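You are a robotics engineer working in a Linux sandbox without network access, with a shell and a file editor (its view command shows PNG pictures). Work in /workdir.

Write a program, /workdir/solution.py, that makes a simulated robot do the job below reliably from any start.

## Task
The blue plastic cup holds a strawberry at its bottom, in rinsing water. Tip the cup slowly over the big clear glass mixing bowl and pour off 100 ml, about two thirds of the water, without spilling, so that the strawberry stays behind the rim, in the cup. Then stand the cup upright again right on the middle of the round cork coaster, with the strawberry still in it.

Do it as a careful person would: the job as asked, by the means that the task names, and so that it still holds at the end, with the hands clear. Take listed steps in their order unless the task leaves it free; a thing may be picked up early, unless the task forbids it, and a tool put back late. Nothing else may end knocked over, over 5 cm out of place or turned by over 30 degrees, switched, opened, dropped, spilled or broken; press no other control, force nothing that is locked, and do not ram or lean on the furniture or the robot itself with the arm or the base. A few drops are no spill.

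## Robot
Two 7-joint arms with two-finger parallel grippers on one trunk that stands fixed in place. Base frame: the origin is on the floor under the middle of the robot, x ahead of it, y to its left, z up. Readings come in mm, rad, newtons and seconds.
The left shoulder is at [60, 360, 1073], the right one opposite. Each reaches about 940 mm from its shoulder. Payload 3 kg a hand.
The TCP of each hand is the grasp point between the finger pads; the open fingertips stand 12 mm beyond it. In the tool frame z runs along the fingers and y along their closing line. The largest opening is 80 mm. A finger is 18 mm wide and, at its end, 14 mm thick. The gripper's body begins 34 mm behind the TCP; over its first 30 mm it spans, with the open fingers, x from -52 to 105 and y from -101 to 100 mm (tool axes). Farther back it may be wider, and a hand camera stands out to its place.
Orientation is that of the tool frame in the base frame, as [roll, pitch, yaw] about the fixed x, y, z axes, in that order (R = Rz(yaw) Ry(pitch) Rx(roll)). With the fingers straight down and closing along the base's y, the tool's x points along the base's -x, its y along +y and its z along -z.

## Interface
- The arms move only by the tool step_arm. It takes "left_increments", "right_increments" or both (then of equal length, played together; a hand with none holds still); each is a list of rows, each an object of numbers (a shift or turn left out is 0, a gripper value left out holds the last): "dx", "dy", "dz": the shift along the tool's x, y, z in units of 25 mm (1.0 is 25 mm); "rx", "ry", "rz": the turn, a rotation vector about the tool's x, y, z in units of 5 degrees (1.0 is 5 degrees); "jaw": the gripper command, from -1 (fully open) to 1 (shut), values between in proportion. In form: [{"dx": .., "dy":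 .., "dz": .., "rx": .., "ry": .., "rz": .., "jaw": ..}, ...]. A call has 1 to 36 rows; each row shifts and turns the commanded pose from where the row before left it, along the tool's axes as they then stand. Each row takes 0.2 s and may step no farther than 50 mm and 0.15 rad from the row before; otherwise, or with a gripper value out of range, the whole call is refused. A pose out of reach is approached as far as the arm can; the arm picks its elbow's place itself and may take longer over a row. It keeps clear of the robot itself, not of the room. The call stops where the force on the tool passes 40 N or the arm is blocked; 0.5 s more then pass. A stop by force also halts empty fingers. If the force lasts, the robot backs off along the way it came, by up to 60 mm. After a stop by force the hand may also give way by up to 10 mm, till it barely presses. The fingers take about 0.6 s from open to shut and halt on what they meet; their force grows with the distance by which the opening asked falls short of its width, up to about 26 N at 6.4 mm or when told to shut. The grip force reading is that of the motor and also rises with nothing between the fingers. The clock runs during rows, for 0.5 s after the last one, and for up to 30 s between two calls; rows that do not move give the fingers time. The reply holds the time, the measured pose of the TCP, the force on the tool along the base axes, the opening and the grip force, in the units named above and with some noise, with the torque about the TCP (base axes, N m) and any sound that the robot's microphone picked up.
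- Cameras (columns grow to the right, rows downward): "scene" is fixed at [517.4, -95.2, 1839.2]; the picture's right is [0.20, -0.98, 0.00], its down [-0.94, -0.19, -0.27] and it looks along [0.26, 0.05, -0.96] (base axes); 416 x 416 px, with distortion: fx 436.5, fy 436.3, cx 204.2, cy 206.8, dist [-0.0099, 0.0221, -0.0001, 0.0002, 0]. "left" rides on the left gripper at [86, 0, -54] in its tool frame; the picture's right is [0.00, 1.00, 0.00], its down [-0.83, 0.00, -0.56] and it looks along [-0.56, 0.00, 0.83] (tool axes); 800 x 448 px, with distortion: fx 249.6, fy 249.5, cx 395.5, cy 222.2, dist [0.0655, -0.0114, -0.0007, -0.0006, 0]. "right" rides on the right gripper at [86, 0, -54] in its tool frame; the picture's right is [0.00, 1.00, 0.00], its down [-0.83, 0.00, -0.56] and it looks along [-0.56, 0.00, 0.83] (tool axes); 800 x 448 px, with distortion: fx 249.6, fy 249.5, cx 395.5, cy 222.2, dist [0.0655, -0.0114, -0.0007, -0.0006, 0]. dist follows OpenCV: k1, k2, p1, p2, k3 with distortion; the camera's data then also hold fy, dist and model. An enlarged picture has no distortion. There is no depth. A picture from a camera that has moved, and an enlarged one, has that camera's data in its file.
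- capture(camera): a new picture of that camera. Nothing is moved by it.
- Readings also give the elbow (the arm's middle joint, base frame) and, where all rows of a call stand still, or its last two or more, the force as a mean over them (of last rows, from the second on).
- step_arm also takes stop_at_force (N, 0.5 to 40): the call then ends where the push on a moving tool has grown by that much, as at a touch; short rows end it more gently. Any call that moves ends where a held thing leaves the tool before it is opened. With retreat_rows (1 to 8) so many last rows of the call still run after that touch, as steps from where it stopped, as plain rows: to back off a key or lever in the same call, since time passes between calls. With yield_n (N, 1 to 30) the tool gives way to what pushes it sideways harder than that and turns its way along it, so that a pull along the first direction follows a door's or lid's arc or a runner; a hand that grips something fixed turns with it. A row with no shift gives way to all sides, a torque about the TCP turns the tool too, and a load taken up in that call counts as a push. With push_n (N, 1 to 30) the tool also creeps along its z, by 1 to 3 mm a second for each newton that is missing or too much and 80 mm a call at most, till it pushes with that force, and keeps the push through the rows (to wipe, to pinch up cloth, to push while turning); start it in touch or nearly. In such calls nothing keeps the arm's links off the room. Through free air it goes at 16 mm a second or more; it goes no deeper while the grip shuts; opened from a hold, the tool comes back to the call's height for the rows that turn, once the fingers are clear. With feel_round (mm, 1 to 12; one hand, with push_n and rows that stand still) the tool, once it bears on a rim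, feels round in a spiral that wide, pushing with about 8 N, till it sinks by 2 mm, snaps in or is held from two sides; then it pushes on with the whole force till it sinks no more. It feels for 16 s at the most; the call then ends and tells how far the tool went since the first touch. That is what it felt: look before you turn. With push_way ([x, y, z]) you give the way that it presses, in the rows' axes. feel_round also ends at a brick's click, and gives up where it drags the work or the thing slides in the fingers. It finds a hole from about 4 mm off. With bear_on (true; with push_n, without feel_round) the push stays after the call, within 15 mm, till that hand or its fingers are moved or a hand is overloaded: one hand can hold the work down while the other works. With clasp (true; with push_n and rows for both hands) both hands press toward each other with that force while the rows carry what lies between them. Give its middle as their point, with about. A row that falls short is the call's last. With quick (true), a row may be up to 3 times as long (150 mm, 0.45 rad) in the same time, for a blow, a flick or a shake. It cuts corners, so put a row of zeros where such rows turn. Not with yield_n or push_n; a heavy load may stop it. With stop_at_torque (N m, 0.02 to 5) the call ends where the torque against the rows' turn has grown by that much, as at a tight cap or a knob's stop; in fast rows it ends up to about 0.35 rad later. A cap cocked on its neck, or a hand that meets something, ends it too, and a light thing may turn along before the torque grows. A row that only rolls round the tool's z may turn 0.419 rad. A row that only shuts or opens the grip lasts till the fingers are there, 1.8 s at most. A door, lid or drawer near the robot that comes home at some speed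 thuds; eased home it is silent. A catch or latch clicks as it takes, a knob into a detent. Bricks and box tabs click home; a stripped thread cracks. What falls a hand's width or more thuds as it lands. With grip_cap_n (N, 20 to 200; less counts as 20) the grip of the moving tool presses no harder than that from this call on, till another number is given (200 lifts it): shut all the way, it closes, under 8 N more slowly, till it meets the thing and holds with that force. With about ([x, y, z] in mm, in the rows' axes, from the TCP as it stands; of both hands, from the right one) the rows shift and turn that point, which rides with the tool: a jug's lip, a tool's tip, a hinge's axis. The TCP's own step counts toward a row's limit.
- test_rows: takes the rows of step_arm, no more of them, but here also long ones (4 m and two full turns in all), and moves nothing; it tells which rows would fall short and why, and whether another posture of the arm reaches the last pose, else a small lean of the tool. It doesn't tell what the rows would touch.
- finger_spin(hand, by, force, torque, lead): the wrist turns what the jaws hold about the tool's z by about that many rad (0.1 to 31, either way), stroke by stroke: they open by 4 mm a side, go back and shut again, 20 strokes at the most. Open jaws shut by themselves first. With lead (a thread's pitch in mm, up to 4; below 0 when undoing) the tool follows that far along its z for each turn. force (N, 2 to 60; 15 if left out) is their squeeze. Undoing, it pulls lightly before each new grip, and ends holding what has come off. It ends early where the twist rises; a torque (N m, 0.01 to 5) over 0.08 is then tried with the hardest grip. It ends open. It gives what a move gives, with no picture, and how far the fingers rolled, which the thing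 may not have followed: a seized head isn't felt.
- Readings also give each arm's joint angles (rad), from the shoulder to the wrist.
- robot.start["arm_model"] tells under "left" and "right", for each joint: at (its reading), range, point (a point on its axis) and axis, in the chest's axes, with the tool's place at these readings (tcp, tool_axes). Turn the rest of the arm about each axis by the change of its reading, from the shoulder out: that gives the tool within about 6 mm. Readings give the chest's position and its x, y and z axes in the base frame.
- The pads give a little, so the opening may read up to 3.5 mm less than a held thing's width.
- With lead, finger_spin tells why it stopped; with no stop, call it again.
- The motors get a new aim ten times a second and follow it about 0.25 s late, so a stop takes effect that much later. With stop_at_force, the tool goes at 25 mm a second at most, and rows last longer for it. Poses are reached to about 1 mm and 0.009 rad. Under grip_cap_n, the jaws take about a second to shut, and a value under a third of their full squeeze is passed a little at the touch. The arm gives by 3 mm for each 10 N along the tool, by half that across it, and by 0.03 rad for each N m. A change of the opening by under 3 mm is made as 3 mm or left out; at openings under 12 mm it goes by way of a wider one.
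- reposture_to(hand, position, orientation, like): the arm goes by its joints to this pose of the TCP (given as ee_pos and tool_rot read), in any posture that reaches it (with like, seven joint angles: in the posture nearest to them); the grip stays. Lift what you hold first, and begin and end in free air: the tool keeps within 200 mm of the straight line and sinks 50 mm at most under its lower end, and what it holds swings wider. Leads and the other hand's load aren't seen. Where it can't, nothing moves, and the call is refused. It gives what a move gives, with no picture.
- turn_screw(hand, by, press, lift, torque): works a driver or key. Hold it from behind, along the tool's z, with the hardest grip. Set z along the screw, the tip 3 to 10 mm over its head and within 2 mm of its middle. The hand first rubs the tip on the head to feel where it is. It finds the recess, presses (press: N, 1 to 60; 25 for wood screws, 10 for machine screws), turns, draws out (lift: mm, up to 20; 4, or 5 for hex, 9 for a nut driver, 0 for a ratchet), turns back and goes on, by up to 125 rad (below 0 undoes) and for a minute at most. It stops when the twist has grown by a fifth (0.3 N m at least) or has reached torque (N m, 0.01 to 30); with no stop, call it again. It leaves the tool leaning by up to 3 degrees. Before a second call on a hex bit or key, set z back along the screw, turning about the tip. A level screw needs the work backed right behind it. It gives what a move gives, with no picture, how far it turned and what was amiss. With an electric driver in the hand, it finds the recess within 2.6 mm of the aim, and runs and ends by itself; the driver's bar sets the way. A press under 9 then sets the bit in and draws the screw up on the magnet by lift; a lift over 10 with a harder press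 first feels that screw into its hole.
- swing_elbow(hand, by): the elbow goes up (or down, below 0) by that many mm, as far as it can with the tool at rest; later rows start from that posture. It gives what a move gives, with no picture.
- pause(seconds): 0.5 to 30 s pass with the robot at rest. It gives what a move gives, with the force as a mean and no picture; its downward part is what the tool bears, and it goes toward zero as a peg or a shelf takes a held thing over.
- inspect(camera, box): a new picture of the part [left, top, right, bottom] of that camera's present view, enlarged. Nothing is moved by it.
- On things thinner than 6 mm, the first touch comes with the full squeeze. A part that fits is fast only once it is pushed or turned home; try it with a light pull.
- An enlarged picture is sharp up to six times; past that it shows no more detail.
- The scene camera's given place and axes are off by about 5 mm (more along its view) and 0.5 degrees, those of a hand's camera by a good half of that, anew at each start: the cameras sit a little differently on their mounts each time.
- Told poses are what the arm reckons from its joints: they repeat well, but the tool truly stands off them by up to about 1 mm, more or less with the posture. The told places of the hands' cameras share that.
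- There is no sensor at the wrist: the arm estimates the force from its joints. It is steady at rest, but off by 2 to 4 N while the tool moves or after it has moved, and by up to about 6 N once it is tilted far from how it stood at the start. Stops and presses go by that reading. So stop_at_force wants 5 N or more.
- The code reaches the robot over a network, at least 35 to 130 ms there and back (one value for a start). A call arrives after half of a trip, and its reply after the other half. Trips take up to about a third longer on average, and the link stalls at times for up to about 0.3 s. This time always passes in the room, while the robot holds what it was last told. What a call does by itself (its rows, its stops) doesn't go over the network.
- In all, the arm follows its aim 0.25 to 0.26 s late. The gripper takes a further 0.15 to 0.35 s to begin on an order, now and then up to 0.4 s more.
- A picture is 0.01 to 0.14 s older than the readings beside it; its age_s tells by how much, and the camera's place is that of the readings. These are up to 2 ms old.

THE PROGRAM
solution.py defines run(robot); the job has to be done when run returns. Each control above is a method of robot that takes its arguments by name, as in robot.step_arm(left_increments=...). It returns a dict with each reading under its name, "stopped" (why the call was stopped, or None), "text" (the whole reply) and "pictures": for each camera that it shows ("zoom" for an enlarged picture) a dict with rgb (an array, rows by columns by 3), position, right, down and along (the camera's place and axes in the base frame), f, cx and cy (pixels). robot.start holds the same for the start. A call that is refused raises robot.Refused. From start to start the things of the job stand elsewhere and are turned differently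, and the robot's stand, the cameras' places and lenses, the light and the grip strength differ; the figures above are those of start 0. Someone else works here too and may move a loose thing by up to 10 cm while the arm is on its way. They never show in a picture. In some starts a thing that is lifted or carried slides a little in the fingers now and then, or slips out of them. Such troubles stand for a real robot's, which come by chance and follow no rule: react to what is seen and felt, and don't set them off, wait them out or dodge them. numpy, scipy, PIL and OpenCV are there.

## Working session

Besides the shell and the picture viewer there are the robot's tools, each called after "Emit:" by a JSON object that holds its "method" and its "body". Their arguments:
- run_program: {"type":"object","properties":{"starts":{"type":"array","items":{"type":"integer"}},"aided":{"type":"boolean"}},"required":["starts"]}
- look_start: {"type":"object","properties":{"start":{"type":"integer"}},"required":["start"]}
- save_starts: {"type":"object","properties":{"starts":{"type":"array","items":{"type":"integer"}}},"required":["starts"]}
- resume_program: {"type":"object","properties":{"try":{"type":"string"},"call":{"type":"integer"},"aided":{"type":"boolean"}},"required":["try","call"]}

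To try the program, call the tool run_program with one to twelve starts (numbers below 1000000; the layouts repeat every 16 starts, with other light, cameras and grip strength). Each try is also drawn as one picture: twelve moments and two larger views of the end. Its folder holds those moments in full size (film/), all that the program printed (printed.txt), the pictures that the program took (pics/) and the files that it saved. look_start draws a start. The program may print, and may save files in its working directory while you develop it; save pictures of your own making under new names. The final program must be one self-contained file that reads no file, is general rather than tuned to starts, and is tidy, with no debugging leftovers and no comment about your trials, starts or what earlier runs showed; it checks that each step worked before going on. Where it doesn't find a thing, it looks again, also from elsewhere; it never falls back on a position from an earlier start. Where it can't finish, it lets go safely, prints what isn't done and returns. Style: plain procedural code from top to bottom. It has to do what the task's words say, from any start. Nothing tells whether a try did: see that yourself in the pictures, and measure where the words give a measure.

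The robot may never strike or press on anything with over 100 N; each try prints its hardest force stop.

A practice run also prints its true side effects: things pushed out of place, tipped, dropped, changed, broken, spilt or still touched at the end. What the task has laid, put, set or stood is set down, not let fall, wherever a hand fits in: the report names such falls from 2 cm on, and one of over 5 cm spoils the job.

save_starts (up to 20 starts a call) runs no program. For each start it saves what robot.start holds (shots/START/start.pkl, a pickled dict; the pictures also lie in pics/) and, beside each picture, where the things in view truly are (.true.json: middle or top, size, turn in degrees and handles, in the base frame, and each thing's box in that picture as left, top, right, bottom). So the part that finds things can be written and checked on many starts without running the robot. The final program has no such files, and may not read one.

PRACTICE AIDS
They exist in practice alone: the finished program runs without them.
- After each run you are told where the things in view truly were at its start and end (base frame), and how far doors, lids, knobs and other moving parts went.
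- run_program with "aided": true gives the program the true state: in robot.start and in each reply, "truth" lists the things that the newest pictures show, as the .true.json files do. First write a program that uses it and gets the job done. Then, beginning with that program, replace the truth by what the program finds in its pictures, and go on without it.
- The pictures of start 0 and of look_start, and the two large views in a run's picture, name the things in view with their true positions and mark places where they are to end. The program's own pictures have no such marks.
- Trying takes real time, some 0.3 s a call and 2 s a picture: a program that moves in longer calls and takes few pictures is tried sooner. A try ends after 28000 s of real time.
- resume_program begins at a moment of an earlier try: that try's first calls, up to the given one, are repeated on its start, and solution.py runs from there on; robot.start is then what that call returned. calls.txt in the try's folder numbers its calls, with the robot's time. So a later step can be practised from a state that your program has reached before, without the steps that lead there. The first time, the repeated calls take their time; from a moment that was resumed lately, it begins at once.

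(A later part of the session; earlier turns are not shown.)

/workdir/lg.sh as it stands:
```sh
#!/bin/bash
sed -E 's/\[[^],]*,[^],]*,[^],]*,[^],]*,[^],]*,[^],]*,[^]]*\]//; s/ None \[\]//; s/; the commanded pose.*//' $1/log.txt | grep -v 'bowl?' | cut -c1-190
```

```bash
cd /workdir && ls runs | tail -30; for s in 2003 22 4; do echo ==== $s; ./lg.sh runs/031_start$s | cut -c1-220 | head -120; done
```

```text
027_start11
027_start2002
027_start2010
027_start25
027_start3102
027_start4
028_start11
028_start2002
028_start2010
028_start25
028_start3102
028_start4
029_start11
029_start2002
029_start22
029_start4
030_start2003
030_start2004
030_start2008
030_start2011
031_start11
031_start2001
031_start2002
031_start2003
031_start2010
031_start22
031_start25
031_start3102
031_start3104
031_start4
==== 2003
   cup scene [693.4 -85.  941.8] 0.97
  t 4.0 left [ 740.9  178.  1186.3] [ 0.2  0.2 -0.2]  80.2 [-0.6, -0.2, 2.3]
   cup left [701.  -86.6 937.4] 0.99
   coaster left [701.  -80.  859.4] [700.8 -86.4 859.6] 0.71
   cup over it [700.9 -86.8 937.6] 0.99
  t 10.7 right [ 643.4 -183.  1013.4] [0.4 0.6 0. ]  80.2 [-1.1, 1.3, -1.0]
   cup right [699.7 -88.7 937.6] 0.98
  t 12.5 right [ 654.3 -165.3  903.7] [-0.3 -1.1  0.1]  80.2 [-1.6, 2.0, -1.1]
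   cup right [700.  -88.3 937. ] 1.0
   camera error [-1.6  0.5 -0.7] [12.  11.7]
  t 14.0 right [ 673.  -134.1  902.7] [ 0.2 -0.3 -0.3]  80.2 [-1.3, 0.4, 0.0]
   cup right [700.3 -88.9 937.3] 1.0
  t 16.1 right [698.  -91.9 901.6] [-0.7  0.6 -0.3]  80.2 [-2.3, 1.6, 0.1]
   grip [ -4.    0.5 -36.3] [-0.3 -0.2  0. ] 0.88 lean 0.2
   shut 64.2 24.0
  t 20.8 right [698.2 -91.7 987.8] [ -0.1   0.5 -10.2]  0.0 [-2.0, 1.8, -0.8] stopped in row 8 (right hand): the held thing left the tool
  t 24.0 right [ 665.4 -148.2  995.8] [ 0.3 -0.6  0. ]  80.2 [-2.1, 2.0, 0.0]
  t 25.7 right [ 654.7 -165.4 1125.8] [-0.5  0.   0. ]  80.2 [-1.0, 1.7, -0.7]
   cup left [681.3 -82.4 937.6] 0.99
   coaster left [701.  -80.  859.4] [700.6 -87.8 858. ] 0.62
   cup over it [681.3 -82.5 937.7] 0.98
   off middle 19.69457963106719
  t 27.9 right [ 625.3 -180.6 1016. ] [ 0.4 -0.3 -0.6]  80.2 [-2.1, 3.2, 0.3]
   cup right [680.  -84.5 937.5] 0.99
  t 29.7 right [ 636.2 -160.3  907. ] [0.1 0.4 0.5]  80.2 [-0.9, 0.4, -0.6]
   cup right [680.7 -83.9 937.3] 0.93
   camera error [-1.8  0.6 -0.8] [12.3 12. ]
  t 31.0 right [ 653.7 -129.4  906. ] [-0.5  0.4 -0.3]  80.2 [-3.5, 2.3, 0.0]
   cup right [680.6 -84.1 938.2] 0.98
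  t 33.0 right [679.  -88.4 905.4] [-0.1 -0.5 -0.2]  80.2 [-1.6, 1.4, -1.3]
   grip [ -4.   -0.3 -32.3] [-0.2 -0.2  0. ] 0.91 lean 0.1
   shut 63.5 24.1
  t 38.3 right [679.5 -88.7 998.5] [ 0.3 -0.2 -3.5]  0.0 [-2.7, 1.8, -1.7] stopped in row 9 (right hand): the held thing left the tool
  t 41.4 right [ 646.7 -144.9 1006.5] [-0.2  0.1  0. ]  80.2 [-1.5, 1.8, 0.0]
  t 43.1 right [ 636.6 -162.4 1137.2] [-0.1 -0.2  0.7]  80.2 [-0.8, 1.8, -1.3]
   cup left [637.4 -83.5 935. ] 0.98
   coaster left [708.5 -86.  859.4] [705.2 -90.7 857.2] 0.76
   cup over it [637.4 -83.5 934.9] 0.98
   off middle 68.23896126587746
  t 45.8 right [ 583.7 -182.9 1020.8] [ 0.  -0.  -0.2]  80.2 [-1.6, 2.1, 0.2]
   cup right [636.7 -83.6 933.5] 0.97
  t 47.7 right [ 595.2 -160.5  908.9] [ 0.4  0.5 -0.6]  80.2 [-2.1, 2.5, -0.4]
   cup right [636.6 -84.5 935.1] 0.9
   camera error [-1.9  0.4 -0.5] [12.1 11.7]
  t 49.1 right [ 611.  -131.6  910.9] [-0.3 -0.5 -0.2]  80.2 [-0.8, 1.4, 0.0]
   cup right [636.8 -84.4 934.7] 0.89
  t 51.3 right [635.  -87.6 908.9] [-0.4  0.3 -0. ]  80.2 [-3.1, 1.3, 0.2]
   grip [ -3.8  -1.1 -26.7] [ 8.   1.6 -1.4] 0.96 lean 8.3
   shut 64.2 23.5
  t 56.5 right [ 631.5  -85.4 1006.2] [ 0.4  1.4 -1.5]  0.0 [-1.4, 1.7, -0.8] stopped in row 10 (right hand): the held thing left the tool
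  t 59.6 right [ 600.4 -142.8 1014.2] [-0.3 -0.1 -0.1]  80.2 [-0.3, 2.7, -0.1]
  t 61.4 right [ 591.2 -160.2 1144.5] [0.3 0.2 0.3]  80.2 [-1.9, 2.3, -1.9]
   cup left [ 662.8 -135.4  934.2] 0.82
   coaster left [713.  -81.5 859.4] [713.  -91.3 856. ] 0.66
   cup over it [ 662.7 -135.5  934. ] 0.82
   off middle 67.02470782249124
  t 64.0 right [ 600.9 -229.4 1019.8] [ 0.6  0.1 -0.4]  80.2 [-1.7, 2.5, -0.4]
   cup right [ 661.7 -135.3  935. ] 0.91
  t 65.9 right [ 613.4 -208.1  911.2] [0.4 0.5 0.2]  80.2 [-2.5, 2.5, -0.7]
   cup right [ 662.3 -135.7  935. ] 0.86
   camera error [-1.7 -0.  -0.5] [12.  11.6]
  t 67.4 right [ 632.5 -180.4  911. ] [-0.5 -0.5 -0. ]  80.2 [-1.9, 2.6, 0.1]
   cup right [ 662.  -135.6  935.2] 0.71
  t 69.5 right [ 659.3 -139.   909.9] [-0.6 -0.3  0.4]  80.2 [-3.1, 1.0, -0.7]
   grip [ -7.3   0.1 -24.4] [ 2.   7.8 -0.5] 0.92 lean 8.0
   shut 67.6 24.2
  t 73.9 right [ 658.8 -139.8  964.9] [  1.4   1.2 -45. ]  0.0 [-1.8, 1.9, 0.7] stopped in row 6 (right hand): the held thing left the tool
  t 77.2 right [ 622.6 -193.9  973.3] [-0.4  0.3  0.4]  80.2 [-1.3, 2.5, -0.1]
  t 78.9 right [ 612.  -210.3 1103.1] [ 0.4  0.3 -0.2]  80.2 [-2.8, 1.9, -1.0]
   cup left [ 656.6 -131.5  930.8] 0.98
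   coaster left [719.  -75.5 859.4] [719.9 -82.3 856.7] 0.74
   cup over it [ 656.6 -131.7  930.7] 0.99
   off middle 77.84921375358967
  t 80.8 right [ 595.1 -226.3 1016.6] [ 0.1 -0.1 -0.2]  80.2 [-1.5, 2.8, 0.3]
   cup right [ 655.7 -131.5  931.3] 0.98
  t 82.7 right [ 607.8 -205.4  907.7] [ 0.1 -0.1  0.4]  80.2 [-2.4, 2.4, 0.7]
   cup right [ 656.2 -131.6  931.4] 0.92
   camera error [-2.   0.3 -1.2] [12.8 12.5]
  t 84.0 right [ 626.9 -175.2  906.9] [-0.4  0.9 -0.5]  80.2 [-2.5, 2.3, 0.3]
   cup right [ 655.9 -132.2  931.5] 0.81
  t 85.8 right [ 654.  -136.8  905.9] [ 0.3 -0.7  0.2]  80.2 [-3.3, 0.1, -1.1]
   grip [ -5.2  -0.9 -26. ] [ 0.1 -0.2 -0. ] 0.89 lean 0.2
   shut 68.4 24.4
  t 90.6 right [ 653.9 -136.7 1008.8] [-0.1  0.3  0.4]  68.4 [-2.1, 2.1, -2.6]
   grip [ -5.5  -0.2 -25.5] [-0.1  0.1  0. ] 0.94 lean 0.4
  t 95.2 right [ 897.4  -73.5 1007.9] [-0.   0.3 -1. ]  68.0 [-2.1, 2.2, -2.7]
   grip [ -5.4   0.  -28. ] [-0.2 -1.   0. ] 0.86 lean 1.4
   level 27.9 score 0.122 rival 0.007 room 87.2
   level 28.0 score 0.124 rival 0.006 room 87.5
  t 98.1 right [ 895.4  -67.9 1006.6] [ 0.2 -0.3  0.2]  68.0 [-2.4, 2.7, 0.1]
  t 101.9 right [ 893.2  -58.5 1019.1] [-0.2 -0.6 -0.4]  67.3 [-1.2, 1.7, -1.7]
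   grip [ -5.9  -0.3 -30.6] [ 0.3  0.6 -0.1] 0.91 lean 36.3
  t 106.2 right [ 891.6  -49.9 1016.3] [-0.2  0.2  0.4]  66.9 [-0.8, 0.3, -2.5]
   grip [ -6.1   0.3 -32.6] [ 0.3  3.5 -0.1] 1.0 lean 55.7
  t 107.7 right [ 891.3  -51.4 1013.2] [-0.2  0.3 -0.2]  66.9 [-3.1, -0.4, -2.4]
  t 110.5 right [ 890.5  -46.1 1009.9] [ 0.1 -0.4  0.1]  66.5 [-1.0, 0.1, -1.2]
   grip [ -6.    0.3 -31.9] [ 0.5  3.6 -0.1] 0.96 lean 68.0
  t 112.6 right [ 890.2  -42.5 1007.4] [ 0.3  0.2 -0.5]  66.5 [-3.0, 0.7, -0.6]
   grip [ -5.9   0.5 -32.1] [ 0.4  3.5 -0.1] 0.97 lean 71.8
  t 121.0 right [ 894.7  -67.3 1001.9] [ 0.1  0.4 -0.4]  65.7 [-1.4, 2.3, -1.0]
   grip [ -6.4   0.4 -34.9] [ 1.8  2.3 -0.3] 1.0 lean 2.1
   level 66.7 score 0.030 rival 0.014 room 183.2
   level 66.7 score 0.032 rival 0.012 room 183.2
   berry 0.105 [-0.07  0.09  0.38]
   coaster left [719.  -77.  859.4] [719.8 -82.  857.1] 0.83
  t 128.7 right [ 715.7  -86.  1000.1] [-0.4 -1.1  0.6]  65.7 [-1.7, 0.5, -0.9]
   grip [ -6.6   0.3 -34.6] [ 1.8  2.3 -0.3] 1.0 lean 0.2
  t 130.6 right [715.4 -84.7 918.4] [-0.7  0.4 -0.3]  65.7 [-1.9, 2.1, 0.7]
   grip [ -6.3   0.2 -34.6] [ 1.9  2.4 -0.3] 0.99 lean 0.4
   coaster left [719.  -74.  859.4] [719.6 -81.3 858.2] 0.64
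   cup over it [719.2 -76.6 953.6] 0.83
   way [  0.44664434  -3.46777015 -16.24892866]
  t 132.2 right [716.1 -87.4 918.5] [0.3 0.8 0.1]  65.7 [-2.5, 1.9, 0.0]
  t 136.4 right [716.6 -88.1 903.1] [ 0.5 -0.7 14.6]  65.7 [-2.1, 1.6, 1.3] stopped in row 13 (right hand): the force on the tool changed by as much as was asked
   coaster left [719.  -74.  859.4] [720.1 -78.1 861.7] 0.6
   cup over it [720.4 -80.4 937.8] 0.88
   way down [-0.27624364  0.31859005  0.        ]
  t 139.7 right [ 683.2 -144.2  911.2] [-0.  -0.3  0.2]  79.8 [-0.3, 1.4, -0.3]
  t 141.5 right [ 673.3 -160.8 1041.3] [0.3 0.6 0.1]  79.8 [-1.7, 1.4, 0.1]
   cup left [720.2 -80.5 937.6] 0.99
==== 22
   cup scene [ 701.1 -148.1  937. ] 0.97
  t 4.2 left [ 747.6  124.6 1181.5] [ 0.1  0.1 -0.2]  80.0 [-2.8, 0.9, 1.0]
   cup left [ 697.8 -138.5  937.2] 1.0
   coaster left [ 698.  -132.5  859.2] [ 697.8 -137.5  859.6] 0.72
   cup over it [ 697.8 -138.7  937.1] 1.0
  t 11.3 right [ 632.2 -231.6 1012.9] [-1.1 -0.3 -0.3]  80.0 [-1.3, -1.8, 3.7]
   cup right [ 696.8 -142.7  936.2] 0.96
  t 13.3 right [ 646.5 -215.   902.2] [-0. -0. -0.]  80.0 [-1.3, -1.5, 6.3]
   cup right [ 697.6 -143.   936. ] 0.96
   camera error [-0.3 -0.3  3.7] [6.2 6.4]
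  t 14.8 right [ 667.7 -185.6  902.2] [0.4 0.9 0.2]  80.0 [-0.7, -1.3, 4.0]
   cup right [ 697.7 -143.2  936. ] 0.98
  t 16.9 right [ 697.6 -142.9  900.7] [-0.2 -0.4 -0.4]  80.0 [-1.5, -0.9, 3.7]
   grip [  0.1   0.6 -35.5] [ 0.   0.1 -0. ] 1.0 lean 0.2
   shut 65.3 24.0
  t 21.5 right [ 697.3 -143.5  998.4] [-0.4 -0.3 -0.3]  65.3 [-0.1, -0.5, 0.8]
   grip [  0.    0.4 -35.2] [-0.4 -0.1  0.1] 1.0 lean 0.3
  t 25.4 right [ 805.9 -119.6 1001.4] [-103.3  -23.    -1.5]  0.0 [-2.9, -1.5, 5.5] stopped in row 9 (right hand): the held thing left the tool
  t 28.8 right [ 767.8 -172.7 1009.9] [ 0.1 -0.4  0.5]  80.0 [-0.4, 0.7, 4.1]
  t 30.6 right [ 756.9 -188.6 1139.5] [ 0.9  0.3 -0.4]  80.0 [-1.7, -1.6, 2.7]
   cup left [ 795.9 -138.6  931.4] 0.98
   coaster left [ 696.5 -135.5  859.2] [ 697.8 -138.2  858.8] 0.94
   cup over it [ 795.9 -138.6  931.4] 0.97
   off middle 98.61131155070368
  t 33.4 right [ 709.8 -212.8 1017. ] [-0.5 -0.4 -0.4]  80.0 [-0.8, -0.3, 5.9]
   cup right [ 794.7 -141.2  930.1] 0.88
  t 35.4 right [ 728.4 -197.6  906.6] [0.4 1.  0.5]  80.0 [-1.0, -2.0, 5.0]
   cup right [ 795.1 -141.8  929.7] 0.83
   camera error [ 0.4 -0.2  4.4] [4.8 5.5]
  t 36.9 right [ 754.2 -176.7  906.2] [-0.7 -0.4  0.5]  80.0 [-1.2, -1.1, 3.0]
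   cup right [ 795.5 -141.9  929.6] 0.81
  t 39.2 right [ 796.5 -140.5  904.6] [ 0.1  0.4 -0.7]  80.0 [-1.4, -2.6, 5.6]
   grip [  1.1   0.2 -25.4] [-0.2  0.1  0. ] 0.96 lean 0.2
   shut 66.1 24.1
  t 43.9 right [ 796.6 -141.3 1008.3] [-0.  -0.3 -0.5]  66.1 [-0.7, -0.9, 0.6]
   grip [  0.7   0.6 -25.2] [ 0.2  0.2 -0. ] 0.98 lean 0.3
  t 46.9 right [ 909.3  -94.3 1009.5] [0.2 0.8 0.6]  66.1 [-1.8, -1.6, 1.6]
   grip [  1.1   0.7 -25.6] [ 0.2  0.2 -0. ] 1.0 lean 0.3
   level 19.9 score 0.141 rival 0.006 room 63.9
   level 19.9 score 0.140 rival 0.006 room 63.9
  t 50.4 right [ 907.1  -87.8 1008.5] [ 0.  -0.1 -0.1]  66.1 [-0.2, -1.9, 3.7]
  t 53.4 right [ 906.1  -81.2 1016.3] [0.  0.  0.3]  65.9 [-1.0, -0.5, 1.1]
   grip [  1.3   0.4 -25.2] [ 0.3 -0.2 -0. ] 0.99 lean 28.0
  t 58.2 right [ 904.6  -71.  1018.1] [-0.3  0.4  0.2]  65.9 [-0.2, 0.1, 1.1]
   grip [  1.6   1.6 -25.1] [ 0.3  0.2 -0. ] 0.95 lean 49.8
  t 61.9 right [ 903.8  -65.1 1013.9] [ 0.6 -0.7 -0.6]  65.7 [-0.4, -0.5, 1.2]
   grip [  1.4   1.1 -25.3] [ 0.5  0.3 -0.1] 0.95 lean 62.8
  t 64.2 right [ 902.3  -62.7 1013.7] [-0.8 -0.1  0.9]  65.7 [0.3, -1.7, 2.7]
   grip [  1.1   1.2 -25. ] [ 0.6  0.2 -0.1] 0.95 lean 66.4
  t 71.7 right [ 906.6  -86.5 1009.2] [-0.1  0.9  0.1]  65.5 [-0.2, -0.7, 4.3]
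   grip [  1.    0.6 -25.2] [ 0.1  0.1 -0. ] 1.0 lean 0.4
   level 57.9 score 0.031 rival 0.013 room 163.8
   level 58.0 score 0.034 rival 0.013 room 164.1
   berry 0.057 [-0.11  0.02  0.29]
   coaster left [ 696.5 -135.5  859.2] [ 697.8 -138.2  858.9] 0.94
  t 79.9 right [ 698.1 -137.5 1009. ] [ 0.1 -0.8  0. ]  65.5 [-0.4, 0.5, 5.1]
   grip [  1.    1.  -25.1] [ 0.1 -0.1 -0. ] 1.0 lean 0.1
  t 81.9 right [ 697.4 -136.4  927. ] [-0.2  0.1 -1.1]  65.5 [-0.1, -0.9, 5.2]
   grip [  1.1   0.4 -25.8] [ 0.1 -0.1 -0. ] 1.0 lean 0.4
   coaster left [ 698.  -132.5  859.2] [ 697.8 -137.7  859.6] 0.73
   cup over it [ 697.  -131.3  954.6] 0.88
   way [  0.83308571  -6.72678538 -17.40229235]
  t 83.6 right [ 698.1 -143.4  928.3] [-0.1 -0.3  1.3]  65.5 [-1.3, 1.1, 2.3]
  t 88.0 right [ 698.3 -143.7  911. ] [ 0.2 -0.3 12.7]  65.5 [-0.3, 0.2, 6.8] stopped in row 13 (right hand): the force on the tool changed by as much as was asked
   coaster left [ 698.  -132.5  859.2] [ 697.9 -137.1  860.2] 0.7
   cup over it [ 697.7 -138.9  938. ] 0.87
   way down [0.13699879 1.59653735 0.        ]
  t 91.5 right [ 660.1 -197.   919. ] [-1. -0.  0.]  79.6 [-0.8, -0.1, 3.8]
  t 93.3 right [ 648.6 -212.7 1049. ] [-0.1  0.7  0. ]  79.6 [-0.7, -0.3, 3.9]
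   cup left [ 697.7 -139.7  937.4] 1.0
   coaster left [ 698.  -134.   859.2] [ 697.9 -137.6  859.6] 0.73
   cup over it [ 697.7 -139.6  937.5] 1.0
   off middle 1.832631769286201
==== 4
   cup scene [ 685.5 -130.8  928.2] 1.0
  t 4.1 left [ 730.5  134.3 1172.9] [-0.2  0.4 -0. ]  80.0 [0.9, -0.9, -0.1]
   cup left [ 696.7 -139.4  936.3] 1.0
   coaster left [ 696.5 -134.   858.3] [ 696.6 -138.9  858. ] 0.72
   cup over it [ 696.7 -139.3  936.1] 1.0
  t 11.1 right [ 632.4 -232.5 1011.8] [ 0.3 -0.4 -0.5]  80.0 [0.3, -0.4, -0.9]
   cup right [ 702.8 -142.1  931.6] 0.97
  t 12.9 right [ 651.6 -213.5  897.9] [-0.8  0.8  0.3]  80.0 [0.2, -0.1, 0.4]
   cup right [ 703.1 -141.5  931.2] 1.0
   camera error [ 4.1 -3.7 -1.2] [7.7 7.8]
  t 14.3 right [ 673.5 -185.6  896.9] [ 0.7 -0.6 -0.3]  80.0 [-0.2, -0.7, -1.9]
   cup right [ 703.  -141.9  931. ] 1.0
  t 16.4 right [ 697.7 -142.8  901.3] [-0.2 -0.   0.1]  80.0 [-0.5, -1.5, -0.8]
   grip [ -4.    4.1 -30.4] [ 0.4  0.5 -0.1] 1.0 lean 0.3
   shut 65.3 23.0
  t 21.4 right [ 697.1 -143.4  984. ] [ -0.4  -0.7 -18.9]  0.0 [-1.3, -0.4, 0.1] stopped in row 8 (right hand): the held thing left the tool
  t 24.7 right [ 659.6 -196.6  991.3] [-0.2  0.  -0.7]  80.0 [-1.4, 1.0, -1.3]
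  t 26.5 right [ 648.3 -213.1 1122.2] [ 0.2 -0.1  0.9]  80.0 [-1.0, 0.4, -2.0]
   cup left [ 684.5 -132.   936. ] 1.0
   coaster left [ 698.  -132.5  858.3] [ 696.5 -138.4  858.5] 0.7
   cup over it [ 684.5 -131.9  936. ] 1.0
   off middle 13.91255785413034
  t 28.9 right [ 621.7 -225.5 1014.5] [ 0.3  0.2 -0.5]  80.0 [0.4, 0.4, 0.2]
   cup right [ 690.6 -134.5  931.2] 0.98
  t 30.8 right [ 641.1 -207.8  900.2] [-0.4 -0.3 -0. ]  80.0 [-0.3, 0.4, 1.6]
   cup right [ 691.3 -133.9  931. ] 0.99
   camera error [ 4.2 -3.6 -1.5] [8.  7.9]
  t 32.4 right [ 661.7 -177.5  899.9] [-0.   0.4 -0.1]  80.0 [-0.7, -0.3, -0.6]
   cup right [ 691.1 -133.5  931.2] 0.99
  t 34.5 right [ 686.3 -134.6  904.3] [ 0.3  0.1 -0.3]  80.0 [-0.8, -1.5, -0.8]
   grip [ -3.1   3.6 -27.4] [ 0.3 -0.2 -0. ] 1.0 lean 0.3
   shut 63.5 23.2
  t 39.1 right [ 685.7 -135.  1005.6] [-0.5 -0.9 -0.3]  66.3 [-0.8, -1.7, -2.0]
   grip [-2.1  3.3 -0.7] [ 0.5  1.  -0.1] 0.8 lean 1.5
  t 40.4 right [ 687.8 -132.6 1032.9] [0.8 0.7 0.3]  66.3 [0.1, 1.8, -2.1]
   grip [-1.9  3.6 -1. ] [ 0.5  0.7 -0.1] 0.8 lean 0.3
   berry 0.071 [-0.    0.05  0.11]
   coaster left [ 695.  -137.   858.3] [ 696.4 -139.8  857.1] 0.91
  t 42.8 right [ 691.9 -138.5 1032.3] [-0.5 -0.5 -0. ]  66.3 [-1.2, -0.8, -2.3]
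   grip [-2.1  3.3 -0.8] [ 0.4  0.7 -0.1] 0.78 lean 0.3
  t 44.7 right [ 692.7 -137.7  951.1] [ 0.2  0.7 -0.4]  66.3 [1.6, 0.0, -1.2]
   grip [-2.1  3.4 -0.9] [ 0.4  0.9 -0.1] 0.79 lean 0.4
   coaster left [ 696.5 -132.5  858.3] [ 696.4 -139.1  857.8] 0.72
   cup over it [ 689.6 -133.8  957.4] 0.84
   way [  6.8091256   -4.76223339 -21.09888835]
  t 46.5 right [ 699.5 -142.7  951.4] [-0.  -0.2  0.3]  66.3 [-0.6, -0.4, -1.5]
  t 51.5 right [ 698.9 -143.1  931. ] [-0.6 -0.4 14.1]  66.3 [-0.8, 0.6, -1.0] stopped in row 17 (right hand): the force on the tool changed by as much as was asked
   coaster left [ 696.5 -132.5  858.3] [ 696.7 -138.9  858. ] 0.72
   cup over it [ 696.2 -139.9  937. ] 0.84
   way down [0.53634646 2.03054787 0.        ]
  t 54.9 right [ 661.7 -196.6  938.7] [-0.2 -0.2 -0.3]  80.0 [0.5, 0.6, 1.2]
  t 56.7 right [ 650.  -213.1 1068.3] [-0.3 -0.1 -0.4]  80.0 [0.9, 0.5, -1.9]
   cup left [ 695.9 -141.1  936. ] 1.0
   coaster left [ 696.5 -132.5  858.3] [ 696.7 -138.8  858.1] 0.72
   cup over it [ 696.1 -140.9  936.1] 1.0
   off middle 2.210542897113245
  t 59.0 right [ 631.3 -233.8 1012.5] [ 0.2 -0.2  0.5]  80.0 [0.6, 0.6, 1.6]
   cup right [ 702.  -143.7  931.5] 0.96
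  t 60.9 right [ 650.8 -215.8  897.6] [-0.7 -0.   0.1]  80.0 [0.3, -1.0, -0.7]
   cup right [ 702.9 -142.8  930.8] 0.99
   camera error [ 4.4 -3.5 -1.7] [7.9 7.9]
  t 62.5 right [ 672.7 -185.7  896.4] [ 0.2  0.5 -0.4]  80.0 [-0.2, -1.2, -0.8]
   cup right [ 702.5 -143.6  931.2] 0.99
  t 64.6 right [ 697.4 -145.2  901.9] [-0.  -0.3  0.1]  80.0 [1.5, -1.2, -1.8]
   grip [ -4.8   3.4 -29.9] [ 0.5  0.2 -0.1] 0.93 lean 0.4
   shut 61.7 23.0
  t 69.2 right [ 697.  -144.7 1002.6] [-0.3  0.3 -0.8]  61.7 [-0.6, -0.1, -2.9]
   grip [ -4.4   3.7 -29.9] [ 0.4  0.  -0.1] 0.95 lean 0.3
  t 73.5 right [ 907.9 -111.5 1002.1] [ 0.2 -0.4 -1.3]  60.8 [0.4, -0.4, -2.7]
   grip [ -4.4   3.5 -34.7] [ 0. -3. -0.] 0.96 lean 3.4
   level 14.1 score 0.101 rival 0.007 room 46.1
   level 14.6 score 0.110 rival 0.005 room 47.7
   level 14.6 score 0.112 rival 0.006 room 47.7
  t 78.4 right [ 905.9 -104.2 1003.7] [ 0.1 -0.1  0.2]  60.8 [0.0, -1.3, -1.9]
  t 80.8 right [ 906.4 -103.  1015.9] [ 0.8 -0.1  0.4]  60.8 [1.7, 0.2, -1.9]
   grip [ -4.4   3.5 -34.5] [ 0.2 -2.9 -0. ] 0.91 lean 20.6
  t 85.8 right [ 905.2  -96.4 1020.6] [0.4 0.1 0.6]  60.8 [-1.7, -1.9, -2.5]
   grip [ -4.1   3.4 -34.4] [ 0.3 -3.  -0. ] 0.91 lean 43.6
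  t 89.6 right [ 903.9  -90.7 1017.3] [-0.3  0.  -0.7]  60.3 [0.9, -1.8, -1.7]
   grip [ -4.7   3.6 -36.6] [-0.5 -2.2  0.1] 0.88 lean 55.9
  t 91.8 right [ 903.5  -90.9 1016.9] [-0.2  0.   0.7]  60.3 [0.8, -1.7, -2.4]
   grip [ -5.    3.7 -36.2] [-0.6 -2.3  0.1] 0.86 lean 61.0
  t 98.7 right [ 905.1 -104.7 1003.7] [-0.2 -0.3 -0.4]  60.2 [-0.2, -0.6, -2.8]
   grip [ -5.3   3.5 -37. ] [-0.7 -1.8  0.1] 0.82 lean 0.6
   level 50.3 score 0.072 rival 0.009 room 146.0
   level 50.2 score 0.075 rival 0.009 room 145.8
   berry 0.047 [-0.1   0.03  0.1 ]
   coaster left [ 695.  -137.   858.3] [ 696.6 -139.8  857.1] 0.91
  t 106.6 right [ 690.8 -141.   995.8] [-0.  -0.1 -0.5]  60.2 [0.4, -0.7, -1.3]
   grip [ -4.7   3.3 -36.8] [-0.8 -2.2  0.1] 0.98 lean 0.3
  t 108.5 right [ 691.3 -140.2  915.7] [0.1 0.2 0.2]  60.2 [-2.5, -0.8, 1.2]
   grip [ -5.1   3.3 -36.7] [-0.7 -2.2  0.1] 0.88 lean 0.3
   coaster left [ 696.5 -134.   858.3] [ 696.6 -139.2  857.7] 0.68
   cup over it [ 690.1 -134.6  957.2] 0.88
   way [  6.55893521  -4.09405359 -20.93918737]
  t 110.2 right [ 697.6 -144.3  915.6] [-0.3 -0.  -0.1]  60.2 [-0.7, -1.7, -1.3]
  t 114.8 right [ 698.4 -144.1  896.4] [ 0.8  0.2 15.3]  60.3 [1.5, -0.4, 0.5] stopped in row 15 (right hand): the force on the tool changed by as much as was asked
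   coaster left [ 696.5 -132.5  858.3] [ 696.7 -137.7  859.4] 0.66
   cup over it [ 697.1 -138.6  938.1] 0.88
   way down [-0.3770776   1.71342806  0.        ]
  t 118.1 right [ 660.6 -198.2  903.9] [-0.4 -0.6 -0.5]  80.0 [-0.1, 0.1, 0.0]
  t 119.9 right [ 649.  -214.5 1034.7] [-0.2  0.1  0.8]  80.0 [0.4, -0.2, -1.2]
   cup left [ 696.4 -139.6  936.1] 1.0
   coaster left [ 696.5 -132.5  858.3] [ 696.8 -138.7  858.3] 0.72
   cup over it [ 696.4 -139.5  936.2] 1.0
   off middle 0.8393257497599829
```

```bash
cd /workdir && sed -n 350,600p src.py
```

```text
    inside = redness(red, green)[mouth > 0]
    print('   berry', np.mean(inside > 0.08).round(3), np.percentile(inside, [50, 90, 97]).round(2))  #DEV
    return inside.size > 0 and np.mean(inside > 0.08) > 0.012


# ---------------------------------------------------------------- moving

def tool_pose(now, hand='right'):
    return np.array(now[hand + '_ee_pos'], float), Rotation.from_euler('xyz', now[hand + '_tool_rot']).as_matrix()


def rows_through(now, poses, hand='right'):
    place, axes = tool_pose(now, hand)
    rows = []
    for next_place, next_axes in poses:
        shift = axes.T @ (next_place - place) / 25
        turn = Rotation.from_matrix(axes.T @ next_axes).as_rotvec(degrees=True) / 5
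        rows.append(dict(zip(('dx', 'dy', 'dz', 'rx', 'ry', 'rz'), map(float, [*shift, *turn]))))
        place, axes = next_place, next_axes
    return rows


def in_reach(robot, now, poses, hand='right'):
    reply = robot.test_rows(**{hand + '_increments': rows_through(now, poses, hand)})
    if 'every row' not in reply['text']: print('   ', reply['text'])  #DEV
    return 'fall short' not in reply['text']


def blend(start, end, shares):
    turn = Rotation.from_matrix(start[1].T @ end[1]).as_rotvec()
    return [(start[0] + share * (end[0] - start[0]), start[1] @ turn_about(turn, share)) for share in shares]


def pose_gap(a, b):
    """The distance and the angle between two poses."""
    return np.linalg.norm(a[0] - b[0]), Rotation.from_matrix(a[1].T @ b[1]).magnitude()


def follow(robot, now, poses, hand='right', **options):
    """Takes the tool through the poses, one a row where the step allows; tells whether it got to the last one."""
    steps = []
    for start, end in zip([tool_pose(now, hand)] + poses, poses):
        distance, angle = pose_gap(start, end)
        count = 1 + int(max(distance / 49, angle / 0.145))
        steps += blend(start, end, np.arange(1, count + 1) / count)
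    rows = rows_through(now, steps, hand)
    for first in range(0, len(rows), 36):
        now.update(robot.step_arm(**{hand + '_increments': rows[first:first + 36]}, **options))
        if now['stopped']:
            now.update(robot.pause(seconds=0.5), stopped=now['stopped'])
            break
    distance, angle = pose_gap(tool_pose(now, hand), poses[-1])
    place = tool_pose(now, hand)[0]; print('  t %.1f' % now['time_s'], hand, place.round(1), (place - poses[-1][0]).round(1), now[hand + '_joint angles'], now[hand + '_finger_gap'], now[hand + '_contact_force'], now['stopped'], [line for line in now['text'].splitlines() if 'sound' in line or 'hear' in line])  #DEV
    return not now['stopped'] and distance < 6 and angle < 0.05


def move(robot, now, pose, speed=150.0, spin=0.45, hand='right', **options):
    """A straight move that starts and ends gently, at this mean speed (mm/s) and spin (rad/s) at most."""
    distance, angle = pose_gap(tool_pose(now, hand), pose)
    count = int(np.ceil(max(distance / speed, angle / spin, 0.5) / 0.2))
    shares = (1 - np.cos(np.pi * np.arange(1, count + 1) / count)) / 2
    return follow(robot, now, blend(tool_pose(now, hand), pose, shares), hand, **options)


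def shift_by(robot, now, shift, speed, **options):
    place, axes = tool_pose(now)
    return move(robot, now, (place + shift, axes), speed, **options)


def watch(robot, now, point, heading=np.radians(-75)):
    """Aims the left hand's camera at a point on the counter, from high on the left."""
    axes = tool_axes(heading, np.radians(70)) @ turn_about(UP, np.pi)
    camera = point - 340 * level_way(heading) + 350 * UP
    return move(robot, now, (camera - axes @ CAMERA_IN_TOOL, axes), hand='left')


def let_go(robot, now):
    """Opens the fingers and draws them back from the cup and up."""
    now.update(robot.step_arm(right_increments=[{'jaw': -1.0}]))
    back = -unit(tool_pose(now)[1][:, 2] * [1, 1, 0])
    shift_by(robot, now, 65 * back + 8 * UP, 60)
    shift_by(robot, now, 20 * back + 130 * UP, 130)


# ---------------------------------------------------------------- looking

def look(robot, camera):
    return robot.capture(camera=camera)['pictures'][camera]


def look_closely(robot, camera, pic, points):
    """An enlarged picture round these points, which are placed by a picture from the camera's present pose."""
    rows, columns = pic['rgb'].shape[:2]
    pixels = np.clip(project(pic, points), 0, [columns, rows])
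    half = np.clip(max(np.ptp(pixels, axis=0) / [columns, rows]) / 2, 0.085, 0.5) * np.array([columns, rows])
    middle = np.clip((pixels.min(axis=0) + pixels.max(axis=0)) / 2, half, [columns, rows] - half)
    box = [int(value) for value in (*(middle - half), *(middle + half))]
    return robot.inspect(camera=camera, box=box)['pictures']['zoom']


def round_cup(centre, axis=UP, margin=10.0):
    rim, foot = circle(CUP_RIM + margin, 0.0, 16), circle(CUP_FOOT + margin, -CUP_HEIGHT, 16)
    return centre + np.vstack([rim, foot]) @ leaning(axis).T


def find_cup(robot, cameras, expected=None):
    """The place of the upright cup, from the first of these cameras that shows it, or None."""
    for camera in cameras:
        pic = look(robot, camera)
        for guess in ([] if expected is None else [expected]) + cup_guesses(pic):
            centre, support = fit_standing_cup(pic, guess)
            if support < 0.5:
                continue
            if np.linalg.norm(centre - pic['position']) > 260:
                centre, support = fit_standing_cup(look_closely(robot, camera, pic, round_cup(centre)), centre)
            print('   cup', camera, centre.round(1), round(support, 2))  #DEV
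            if support > 0.6:
                return centre
    return None


def viewpoints(robot, now, point):
    """Names the cameras to try in turn; between tries the left hand goes to look from elsewhere."""
    yield 'left'
    for heading in (-90, -60, -75):
        watch(robot, now, point, np.radians(heading))
        yield 'left'
    yield 'scene'
    yield 'right'


def find_bowl(robot, now, counter, near):
    for camera in viewpoints(robot, now, np.r_[near[:2], counter]):
        bowl = bowl_in(look(robot, camera), counter)
        if bowl is not None:
            return bowl
    return None


def find_coaster(robot, now, counter, near, cup=None, standing=False):
    """The middle of the coaster's top; given the place of the cup over it, the way from the cup's foot to there."""
    for camera in viewpoints(robot, now, np.r_[near[:2], counter]):
        pic = look(robot, camera)
        for guess in coaster_guesses(pic, counter):
            shown = guess + circle(COASTER_RADIUS + 12, 0.0, 16)
            zoom = look_closely(robot, camera, pic, shown if cup is None else np.vstack([shown, round_cup(cup)]))
            coaster, support = fit_coaster(zoom, guess)
            print('   coaster', camera, guess.round(1), coaster.round(1), round(support, 2))  #DEV
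            if support < 0.4 or abs(coaster[2] - guess[2]) > 25:
                continue
            if cup is None:
                return at_height(zoom, coaster, guess[2])
            rim, support = fit_standing_cup(zoom, cup)
            print('   cup over it', rim.round(1), round(support, 2))  #DEV
            if support > 0.55:
                foot = rim - CUP_HEIGHT * UP
                return at_height(zoom, coaster, foot[2] if standing else guess[2]) - foot
    return None


def off_coaster(robot, now, counter, cup):
    """How far the standing cup is from the coaster's middle; infinite if the two are not seen."""
    way = find_coaster(robot, now, counter, cup, cup, standing=True)
    return np.inf if way is None else np.hypot(*way[:2])


def holding(now):
    return 50 < now['right_finger_gap'] < 76


def cup_in_hand(now, grip):
    """The place and the axis of the held cup. A grip is the tool's pose in the frame of the cup."""
    place, axes = tool_pose(now)
    cup_axes = axes @ grip[1].T
    return place - cup_axes @ grip[0], cup_axes[:, 2]


def grip_on(now, centre, axis):
    place, axes = tool_pose(now)
    ahead = unit(axes[:, 2] - axis * (axes[:, 2] @ axis))
    cup_axes = np.column_stack([ahead, np.cross(axis, ahead), axis])
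    return cup_axes.T @ (place - centre), cup_axes.T @ axes


def look_at_grip(robot, now, grip):
    """Measures anew how the cup sits between the fingers. Gives the grip, or None if the cup is not there."""
    for _ in range(2):
        if now['right_finger_gap'] < 50:
            break
        pic = look(robot, 'right')
        for guess in [cup_in_hand(now, grip)[0]] + cup_guesses(pic)[:1]:
            centre, axis, support = fit_cup(pic, guess, cup_in_hand(now, grip)[1], freedom=5)
            g = grip_on(now, centre, axis); print('   grip', g[0].round(1), Rotation.from_matrix(g[1] @ tool_axes(0, GRASP_DIP).T).as_rotvec(degrees=True).round(1), round(support, 2), 'lean %.1f' % np.degrees(lean(axis)))  #DEV
            if support > 0.6 and np.linalg.norm(centre - tool_pose(now)[0]) < 60:
                return grip_on(now, centre, axis)
        now.update(robot.pause(seconds=0.5))
    return None


def upright_pose(grip, centre, heading):
    """The tool's pose that holds the cup upright at this place."""
    turn = turn_about(UP, heading)
    return centre + turn @ grip[0], turn @ grip[1]


def measure_room(robot, now, grip):
    """The empty room over the water in the held cup, once the water lies calm, or None."""
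    pic, depths = look(robot, 'right'), []
    centre, axis = cup_in_hand(now, grip)
    for _ in range(6):
        zoom = look_closely(robot, 'right', pic, round_cup(centre, axis, 6.0))
        seen_centre, seen_axis, support = fit_cup(zoom, centre, axis, freedom=5)
        depth = waterline(zoom, seen_centre, seen_axis) if support > 0.6 else None
        if depth is not None:
            if depths and abs(depth - depths[-1]) < 0.5:
                return room_upright((depth + depths[-1]) / 2)
            depths.append(depth)
        now.update(robot.pause(seconds=0.6))
    return room_upright(np.median(depths)) if len(depths) > 2 else None


# ---------------------------------------------------------------- the steps of the job

def side_heading(robot, now, grip, cup, bowl):
    """A heading for the hand at this place of the cup that is in reach and keeps the hand off the bowl."""
    footprint = np.array([[x, side * y, 0.0] for x, y in ((8, 56), (-39, 101), (-110, 101), (-190, 101))
                          for side in (-1, 1)])
    headings = bearing(cup) + np.radians([36, 30, 44, 24, 52, 60, 70])
    gaps = [min(apart(cup + turn_about(UP, heading) @ corner, bowl) for corner in footprint) for heading in headings]
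    for index in np.argsort(-np.minimum(gaps, BOWL_RADIUS + 20), kind='stable'):
        poses = [upright_pose(grip, cup + height * UP, headings[index]) for height in (110, 0)]
        if gaps[index] > BOWL_RADIUS - 5 and in_reach(robot, now, poses):
            return headings[index]
    return None


def take_cup(robot, now, cup, bowl, off_middle):
    """Closes in on the cup, looking again at each stage, and grips it. Gives the grip, or None.

    The grip is as low on the widening wall as the hand has room for. That is less where the cup
    stands off the coaster's middle, as the hand may have to pass over the coaster.
    """
    less_room = np.interp(off_middle, [6, 12, 30, 40], [0, 3, 3, COASTER_HEIGHT + 4])
    grip = np.array([-GRASP_SHORT, 0.0, less_room - GRASP_DOWN]), tool_axes(0.0, GRASP_DIP)
    heading = side_heading(robot, now, grip, cup, bowl)
    if heading is None:
        return None
    ahead, error = level_way(heading), None
    for back, up, speed, slack in ((110, 110, 150, 30), (85, 0, 100, 12), (50, 0, 60, 5)):
        there = move(robot, now, upright_pose(grip, cup - back * ahead + up * UP, heading), speed)
        seen = find_cup(robot, ['right'], cup) if there else None
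```

```bash
cd /workdir && ./lg.sh runs/030_start2003 | head -30; for d in runs/030_* runs/031_*; do echo == $d; ./lg.sh $d | grep -E 'shut|left the tool|   grip' | awk '{printf "%s | ", $0} END {print ""}' | sed -E 's/ +/ /g; s/\[[^]]*\] [01]\.[0-9]+ lean [0-9.]+//g; s/stopped in row ([0-9]+) \(right hand\): the held thing left the tool/LOST/g' | cut -c1-700; done; ls runs/031_start22 runs/031_start22/film
```

```text
   cup scene [693.4 -85.  941.8] 0.97
  t 4.0 left [ 740.6  177.9 1185.7] [-0.1  0.1 -0.8]  80.2 [-0.6, -0.4, 0.8]
   cup left [701.6 -87.  937.9] 0.99
   coaster left [701.  -80.  859.9] [700.8 -86.6 859.4] 0.71
   cup over it [700.9 -86.8 937.5] 0.99
  t 10.9 right [ 643.5 -184.1 1013.4] [ 0.1 -0.2 -0.5]  80.2 [-3.2, 1.0, -1.2]
   cup right [699.6 -88.5 937.5] 0.98
  t 12.7 right [ 654.6 -163.   903.5] [ 0.2  1.  -0. ]  80.2 [-2.0, 2.4, 0.7]
   cup right [700.3 -88.7 938. ] 0.99
   camera error [-2.2 -0.  -0.4] [12.2 11.9]
  t 14.0 right [ 673.2 -134.8  904.8] [ 0.1 -0.7  0.8]  80.2 [-0.5, 0.8, -0.7]
   cup right [700.1 -88.7 937.4] 0.99
  t 16.1 right [698.3 -91.6 900.1] [ 0.2  0.3 -1.2]  80.2 [-2.8, 1.9, -0.2]
   grip [ -3.2  -0.2 -37.6] [-0.1  0.1  0. ] 0.9 lean 0.2
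   shut 63.8 23.5
  t 20.4 right [698.  -92.3 997.5] [-0.3 -0.4  0.2]  63.8 [-2.3, 0.9, -2.3]
   grip [ -3.8  -0.1 -36.8] [-0.1  0.1  0. ] 0.92 lean 0.1
  t 24.3 right [ 775.7 -170.7  999.6] [-127.4  127.3   -3.6]  0.0 [-2.1, 0.5, -0.4] stopped in row 9 (right hand): the held thing left the tool
  t 27.4 right [ 735.4 -222.6 1007.7] [-0.  -0.9  0.1]  80.2 [-2.6, 0.9, -0.9]
  t 29.2 right [ 723.5 -237.4 1137.3] [ 0.5  0.9 -0.4]  80.2 [-1.2, 1.2, 0.6]
   cup left [ 709.9 -143.7  936.2] 0.78
   coaster left [699.5 -83.  859.9] [699.7 -85.7 858.7] 0.74
   cup over it [ 710.2 -143.7  936. ] 0.77
   off middle 58.155757219059545
  t 31.8 right [ 644.1 -235.7 1022.1] [-0.1 -0.1 -0.1]  80.2 [-2.4, 2.1, 1.0]
   cup right [ 708.3 -146.3  935.6] 0.87
  t 33.7 right [ 657.1 -217.4  911.9] [-0.   0.5  0.3]  80.2 [-1.4, 0.8, -1.1]
   cup right [ 709.  -146.9  936. ] 0.89
   camera error [-1.8  0.2 -0.4] [11.9 11.5]
  t 35.1 right [ 677.7 -190.2  911.8] [-0.5 -0.2 -0.2]  80.2 [-2.5, 1.6, -0.9]
== runs/030_start2003
 grip [ -3.2 -0.2 -37.6]  | shut 63.8 23.5 | grip [ -3.8 -0.1 -36.8]  | t 24.3 right [ 775.7 -170.7 999.6] [-127.4 127.3 -3.6] 0.0 [-2.1, 0.5, -0.4] LOST | grip [ -5.5 2.9 -25.8]  | shut 65.0 23.5 | grip [ -5.8 -1.1 -25.3]  | grip [ -5.7 -1.2 -25.2]  | grip [ -5.7 -1.5 -25.1]  | grip [ -5.7 -0.8 -24.9]  | grip [ -5.6 -0.6 -25.2]  | grip [ -5.4 -0.9 -25. ]  | grip [ -5.6 -0.7 -24.7]  | grip [ -6.4 -0.7 -26.8]  | grip [ -6.3 -1.2 -26.9]  | grip [ -6.9 -0.4 -28.1]  | grip [ -6.8 -0.7 -27.9]  | 
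== runs/030_start2004
 grip [ -6.4 2.7 -31.6]  | shut 65.1 30.2 | grip [ -6.9 2.3 -32.3]  | grip [ -6.9 2.8 -32. ]  | grip [ -6.8 2.8 -32. ]  | grip [ -7.2 3.1 -31.7]  | grip [ -7.5 2.8 -31.3]  | grip [ -7.3 3. -31.5]  | grip [ -7.1 2.7 -32.2]  | grip [ -7.2 2.4 -32.2]  | grip [ -6.7 2.5 -32.1]  | 
== runs/030_start2008
 grip [ 0.2 1. -37.5]  | shut 63.9 29.3 | grip [ -0.1 0.7 -37.1]  | grip [ -0.2 1.2 -38.1]  | grip [ -0.3 1.1 -37.1]  | grip [ -0.5 1.4 -36.8]  | grip [ -0.7 1.6 -36.7]  | grip [ -0.6 1.1 -36.9]  | grip [ -0.6 1.1 -37.3]  | grip [ -0.1 0.8 -37.1]  | grip [ -0.5 1.1 -36.9]  | 
== runs/030_start2011
 grip [ -3.6 -1.8 -35.3]  | shut 64.2 23.9 | grip [ -3.2 -1.4 -35.4]  | grip [ -3.5 -1.6 -35.7]  | grip [ -3.2 -1.2 -36.1]  | grip [ -3.1 -1. -36.4]  | grip [ -3.3 -1. -36.2]  | grip [ -3.1 -0.9 -35.9]  | grip [ -3.4 -1.4 -36. ]  | grip [ -3.3 -1.5 -35.7]  | grip [ -4.2 -1.4 -42.1]  | grip [ -4.4 -1.4 -42.1]  | 
== runs/031_start11
 grip [ -1.3 -0.9 -32.6]  | shut 64.1 21.7 | grip [ -1.2 0.6 -32.2]  | grip [ -0.5 0.6 -32.3]  | grip [ -0.1 0.7 -32.6]  | grip [ -0.1 0.8 -31.7]  | grip [ -0.3 0.4 -32.2]  | grip [ 0.2 0.5 -31.9]  | grip [ -0.2 0.3 -32.6]  | grip [ -1.5 0.4 -33. ]  | grip [ -1.6 0.3 -37.6]  | grip [ -1.3 0.2 -37.6]  | 
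== runs/031_start2001
 grip [ -2.7 -0.4 -34.4]  | shut 65.1 30.5 | grip [ -3.2 -1.6 -34.4]  | grip [ -3.3 -1.1 -34.9]  | grip [ -3.1 -1.3 -34.9]  | grip [ -2.9 -0.8 -35. ]  | grip [ -2.8 -0.9 -34.6]  | grip [ -3. -0.7 -34.9]  | grip [ -3.1 -1. -35.7]  | grip [ -2.7 -1.2 -35.8]  | grip [ -2.9 -1.3 -35.4]  | 
== runs/031_start2002
 grip [ -1. -2.1 -34.4]  | shut 66.0 23.9 | grip [ -0.9 -1.7 -34.2]  | grip [ -1.2 -1.9 -34.3]  | grip [ -1.2 -1.5 -33.9]  | grip [ -0.9 -1.5 -33.7]  | grip [ -1.2 -1.6 -33.4]  | grip [ -1.2 -1.7 -33.4]  | grip [ -1.3 -2.1 -34. ]  | grip [ -1.5 -1.5 -37.1]  | grip [ -1.4 -1.3 -36.9]  | grip [ -1.9 -1.4 -39.2]  | 
== runs/031_start2003
 grip [ -4. 0.5 -36.3]  | shut 64.2 24.0 | t 20.8 right [698.2 -91.7 987.8] [ -0.1 0.5 -10.2] 0.0 [-2.0, 1.8, -0.8] LOST | grip [ -4. -0.3 -32.3]  | shut 63.5 24.1 | t 38.3 right [679.5 -88.7 998.5] [ 0.3 -0.2 -3.5] 0.0 [-2.7, 1.8, -1.7] LOST | grip [ -3.8 -1.1 -26.7]  | shut 64.2 23.5 | t 56.5 right [ 631.5 -85.4 1006.2] [ 0.4 1.4 -1.5] 0.0 [-1.4, 1.7, -0.8] LOST | grip [ -7.3 0.1 -24.4]  | shut 67.6 24.2 | t 73.9 right [ 658.8 -139.8 964.9] [ 1.4 1.2 -45. ] 0.0 [-1.8, 1.9, 0.7] LOST | grip [ -5.2 -0.9 -26. ]  | shut 68.4 24.4 | grip [ -5.5 -0.2 -25.5]  | grip [ -5.4 0. -28. ]  | grip [ -5.9 -0.3 -30.6]  | grip [ -6.1 0.3 -32.6]  | grip [ -6. 0.3 -31.9]  | grip [ -5.9 0.5 -32.1]  | grip [ -
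== runs/031_start2010
 grip [ -3.2 -1.6 -30.6]  | shut 65.4 27.1 | grip [ -3.1 -2.4 -30.4]  | grip [ -2.9 -1.7 -30.6]  | grip [ -3.2 -2.7 -30.4]  | grip [ -5.2 -2.4 -30.8]  | grip [ -5.2 -1.8 -30.8]  | grip [ -5.1 -2.1 -31. ]  | grip [ -5.5 -2.6 -31.2]  | grip [ -5.4 -2.3 -31.3]  | grip [ -5.5 -2.6 -31.4]  | 
== runs/031_start22
 grip [ 0.1 0.6 -35.5]  | shut 65.3 24.0 | grip [ 0. 0.4 -35.2]  | t 25.4 right [ 805.9 -119.6 1001.4] [-103.3 -23. -1.5] 0.0 [-2.9, -1.5, 5.5] LOST | grip [ 1.1 0.2 -25.4]  | shut 66.1 24.1 | grip [ 0.7 0.6 -25.2]  | grip [ 1.1 0.7 -25.6]  | grip [ 1.3 0.4 -25.2]  | grip [ 1.6 1.6 -25.1]  | grip [ 1.4 1.1 -25.3]  | grip [ 1.1 1.2 -25. ]  | grip [ 1. 0.6 -25.2]  | grip [ 1. 1. -25.1]  | grip [ 1.1 0.4 -25.8]  | 
== runs/031_start25
 grip [ -4.4 1.1 -34.6]  | shut 63.7 33.3 | grip [ -4.2 1.8 -35. ]  | grip [ -4.4 2.2 -35. ]  | grip [ -3.8 2.5 -34.2]  | grip [ -4.5 1.9 -34.8]  | grip [ -4. 2.3 -34.3]  | grip [ -4.3 2.5 -34.7]  | grip [ -3.6 2.3 -35.2]  | grip [ -5.4 1.7 -35.8]  | grip [ -5.6 1.8 -35.6]  | 
== runs/031_start3102
 grip [ -0.1 1.6 -36.2]  | shut 65.3 30.0 | grip [ 0.3 1.8 -36.2]  | grip [ -0.1 2. -36.9]  | grip [ -0.5 2. -36.6]  | grip [ 0.3 2.4 -36. ]  | grip [ -0.1 2.4 -36. ]  | grip [ -0.2 2.2 -35.9]  | grip [ -1.5 1.9 -37.2]  | grip [ -1.5 2. -37.1]  | grip [ -1.5 1.9 -37.4]  | 
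== runs/031_start3104
 grip [ 0.5 1. -37.3]  | shut 63.9 26.9 | grip [ 0.1 0.5 -37.1]  | grip [ 0.2 0.8 -37.2]  | grip [ 0.1 0.9 -36.8]  | grip [ 0.4 0.7 -36.3]  | grip [ 0.5 1.2 -36.3]  | grip [ 0.2 0.9 -35.9]  | grip [ 0. 0.7 -36.8]  | grip [ 0.2 0.8 -36.9]  | grip [ 0.1 0.7 -36.9]  | 
== runs/031_start4
 grip [ -4. 4.1 -30.4]  | shut 65.3 23.0 | t 21.4 right [ 697.1 -143.4 984. ] [ -0.4 -0.7 -18.9] 0.0 [-1.3, -0.4, 0.1] LOST | grip [ -3.1 3.6 -27.4]  | shut 63.5 23.2 | grip [-2.1 3.3 -0.7]  | grip [-1.9 3.6 -1. ]  | grip [-2.1 3.3 -0.8]  | grip [-2.1 3.4 -0.9]  | grip [ -4.8 3.4 -29.9]  | shut 61.7 23.0 | grip [ -4.4 3.7 -29.9]  | grip [ -4.4 3.5 -34.7]  | grip [ -4.4 3.5 -34.5]  | grip [ -4.1 3.4 -34.4]  | grip [ -4.7 3.6 -36.6]  | grip [ -5. 3.7 -36.2]  | grip [ -5.3 3.5 -37. ]  | grip [ -4.7 3.3 -36.8]  | grip [ -5.1 3.3 -36.7]  | 
runs/031_start22:
calls.txt
film
film.png
log.txt
pics
printed.txt
solution.py

runs/031_start22/film:
00_0s.png
01_0s.png
02_11s.png
03_22s.png
04_29s.png
05_41s.png
06_47s.png
07_58s.png
08_64s.png
09_80s.png
10_87s.png
11_94s.png
```

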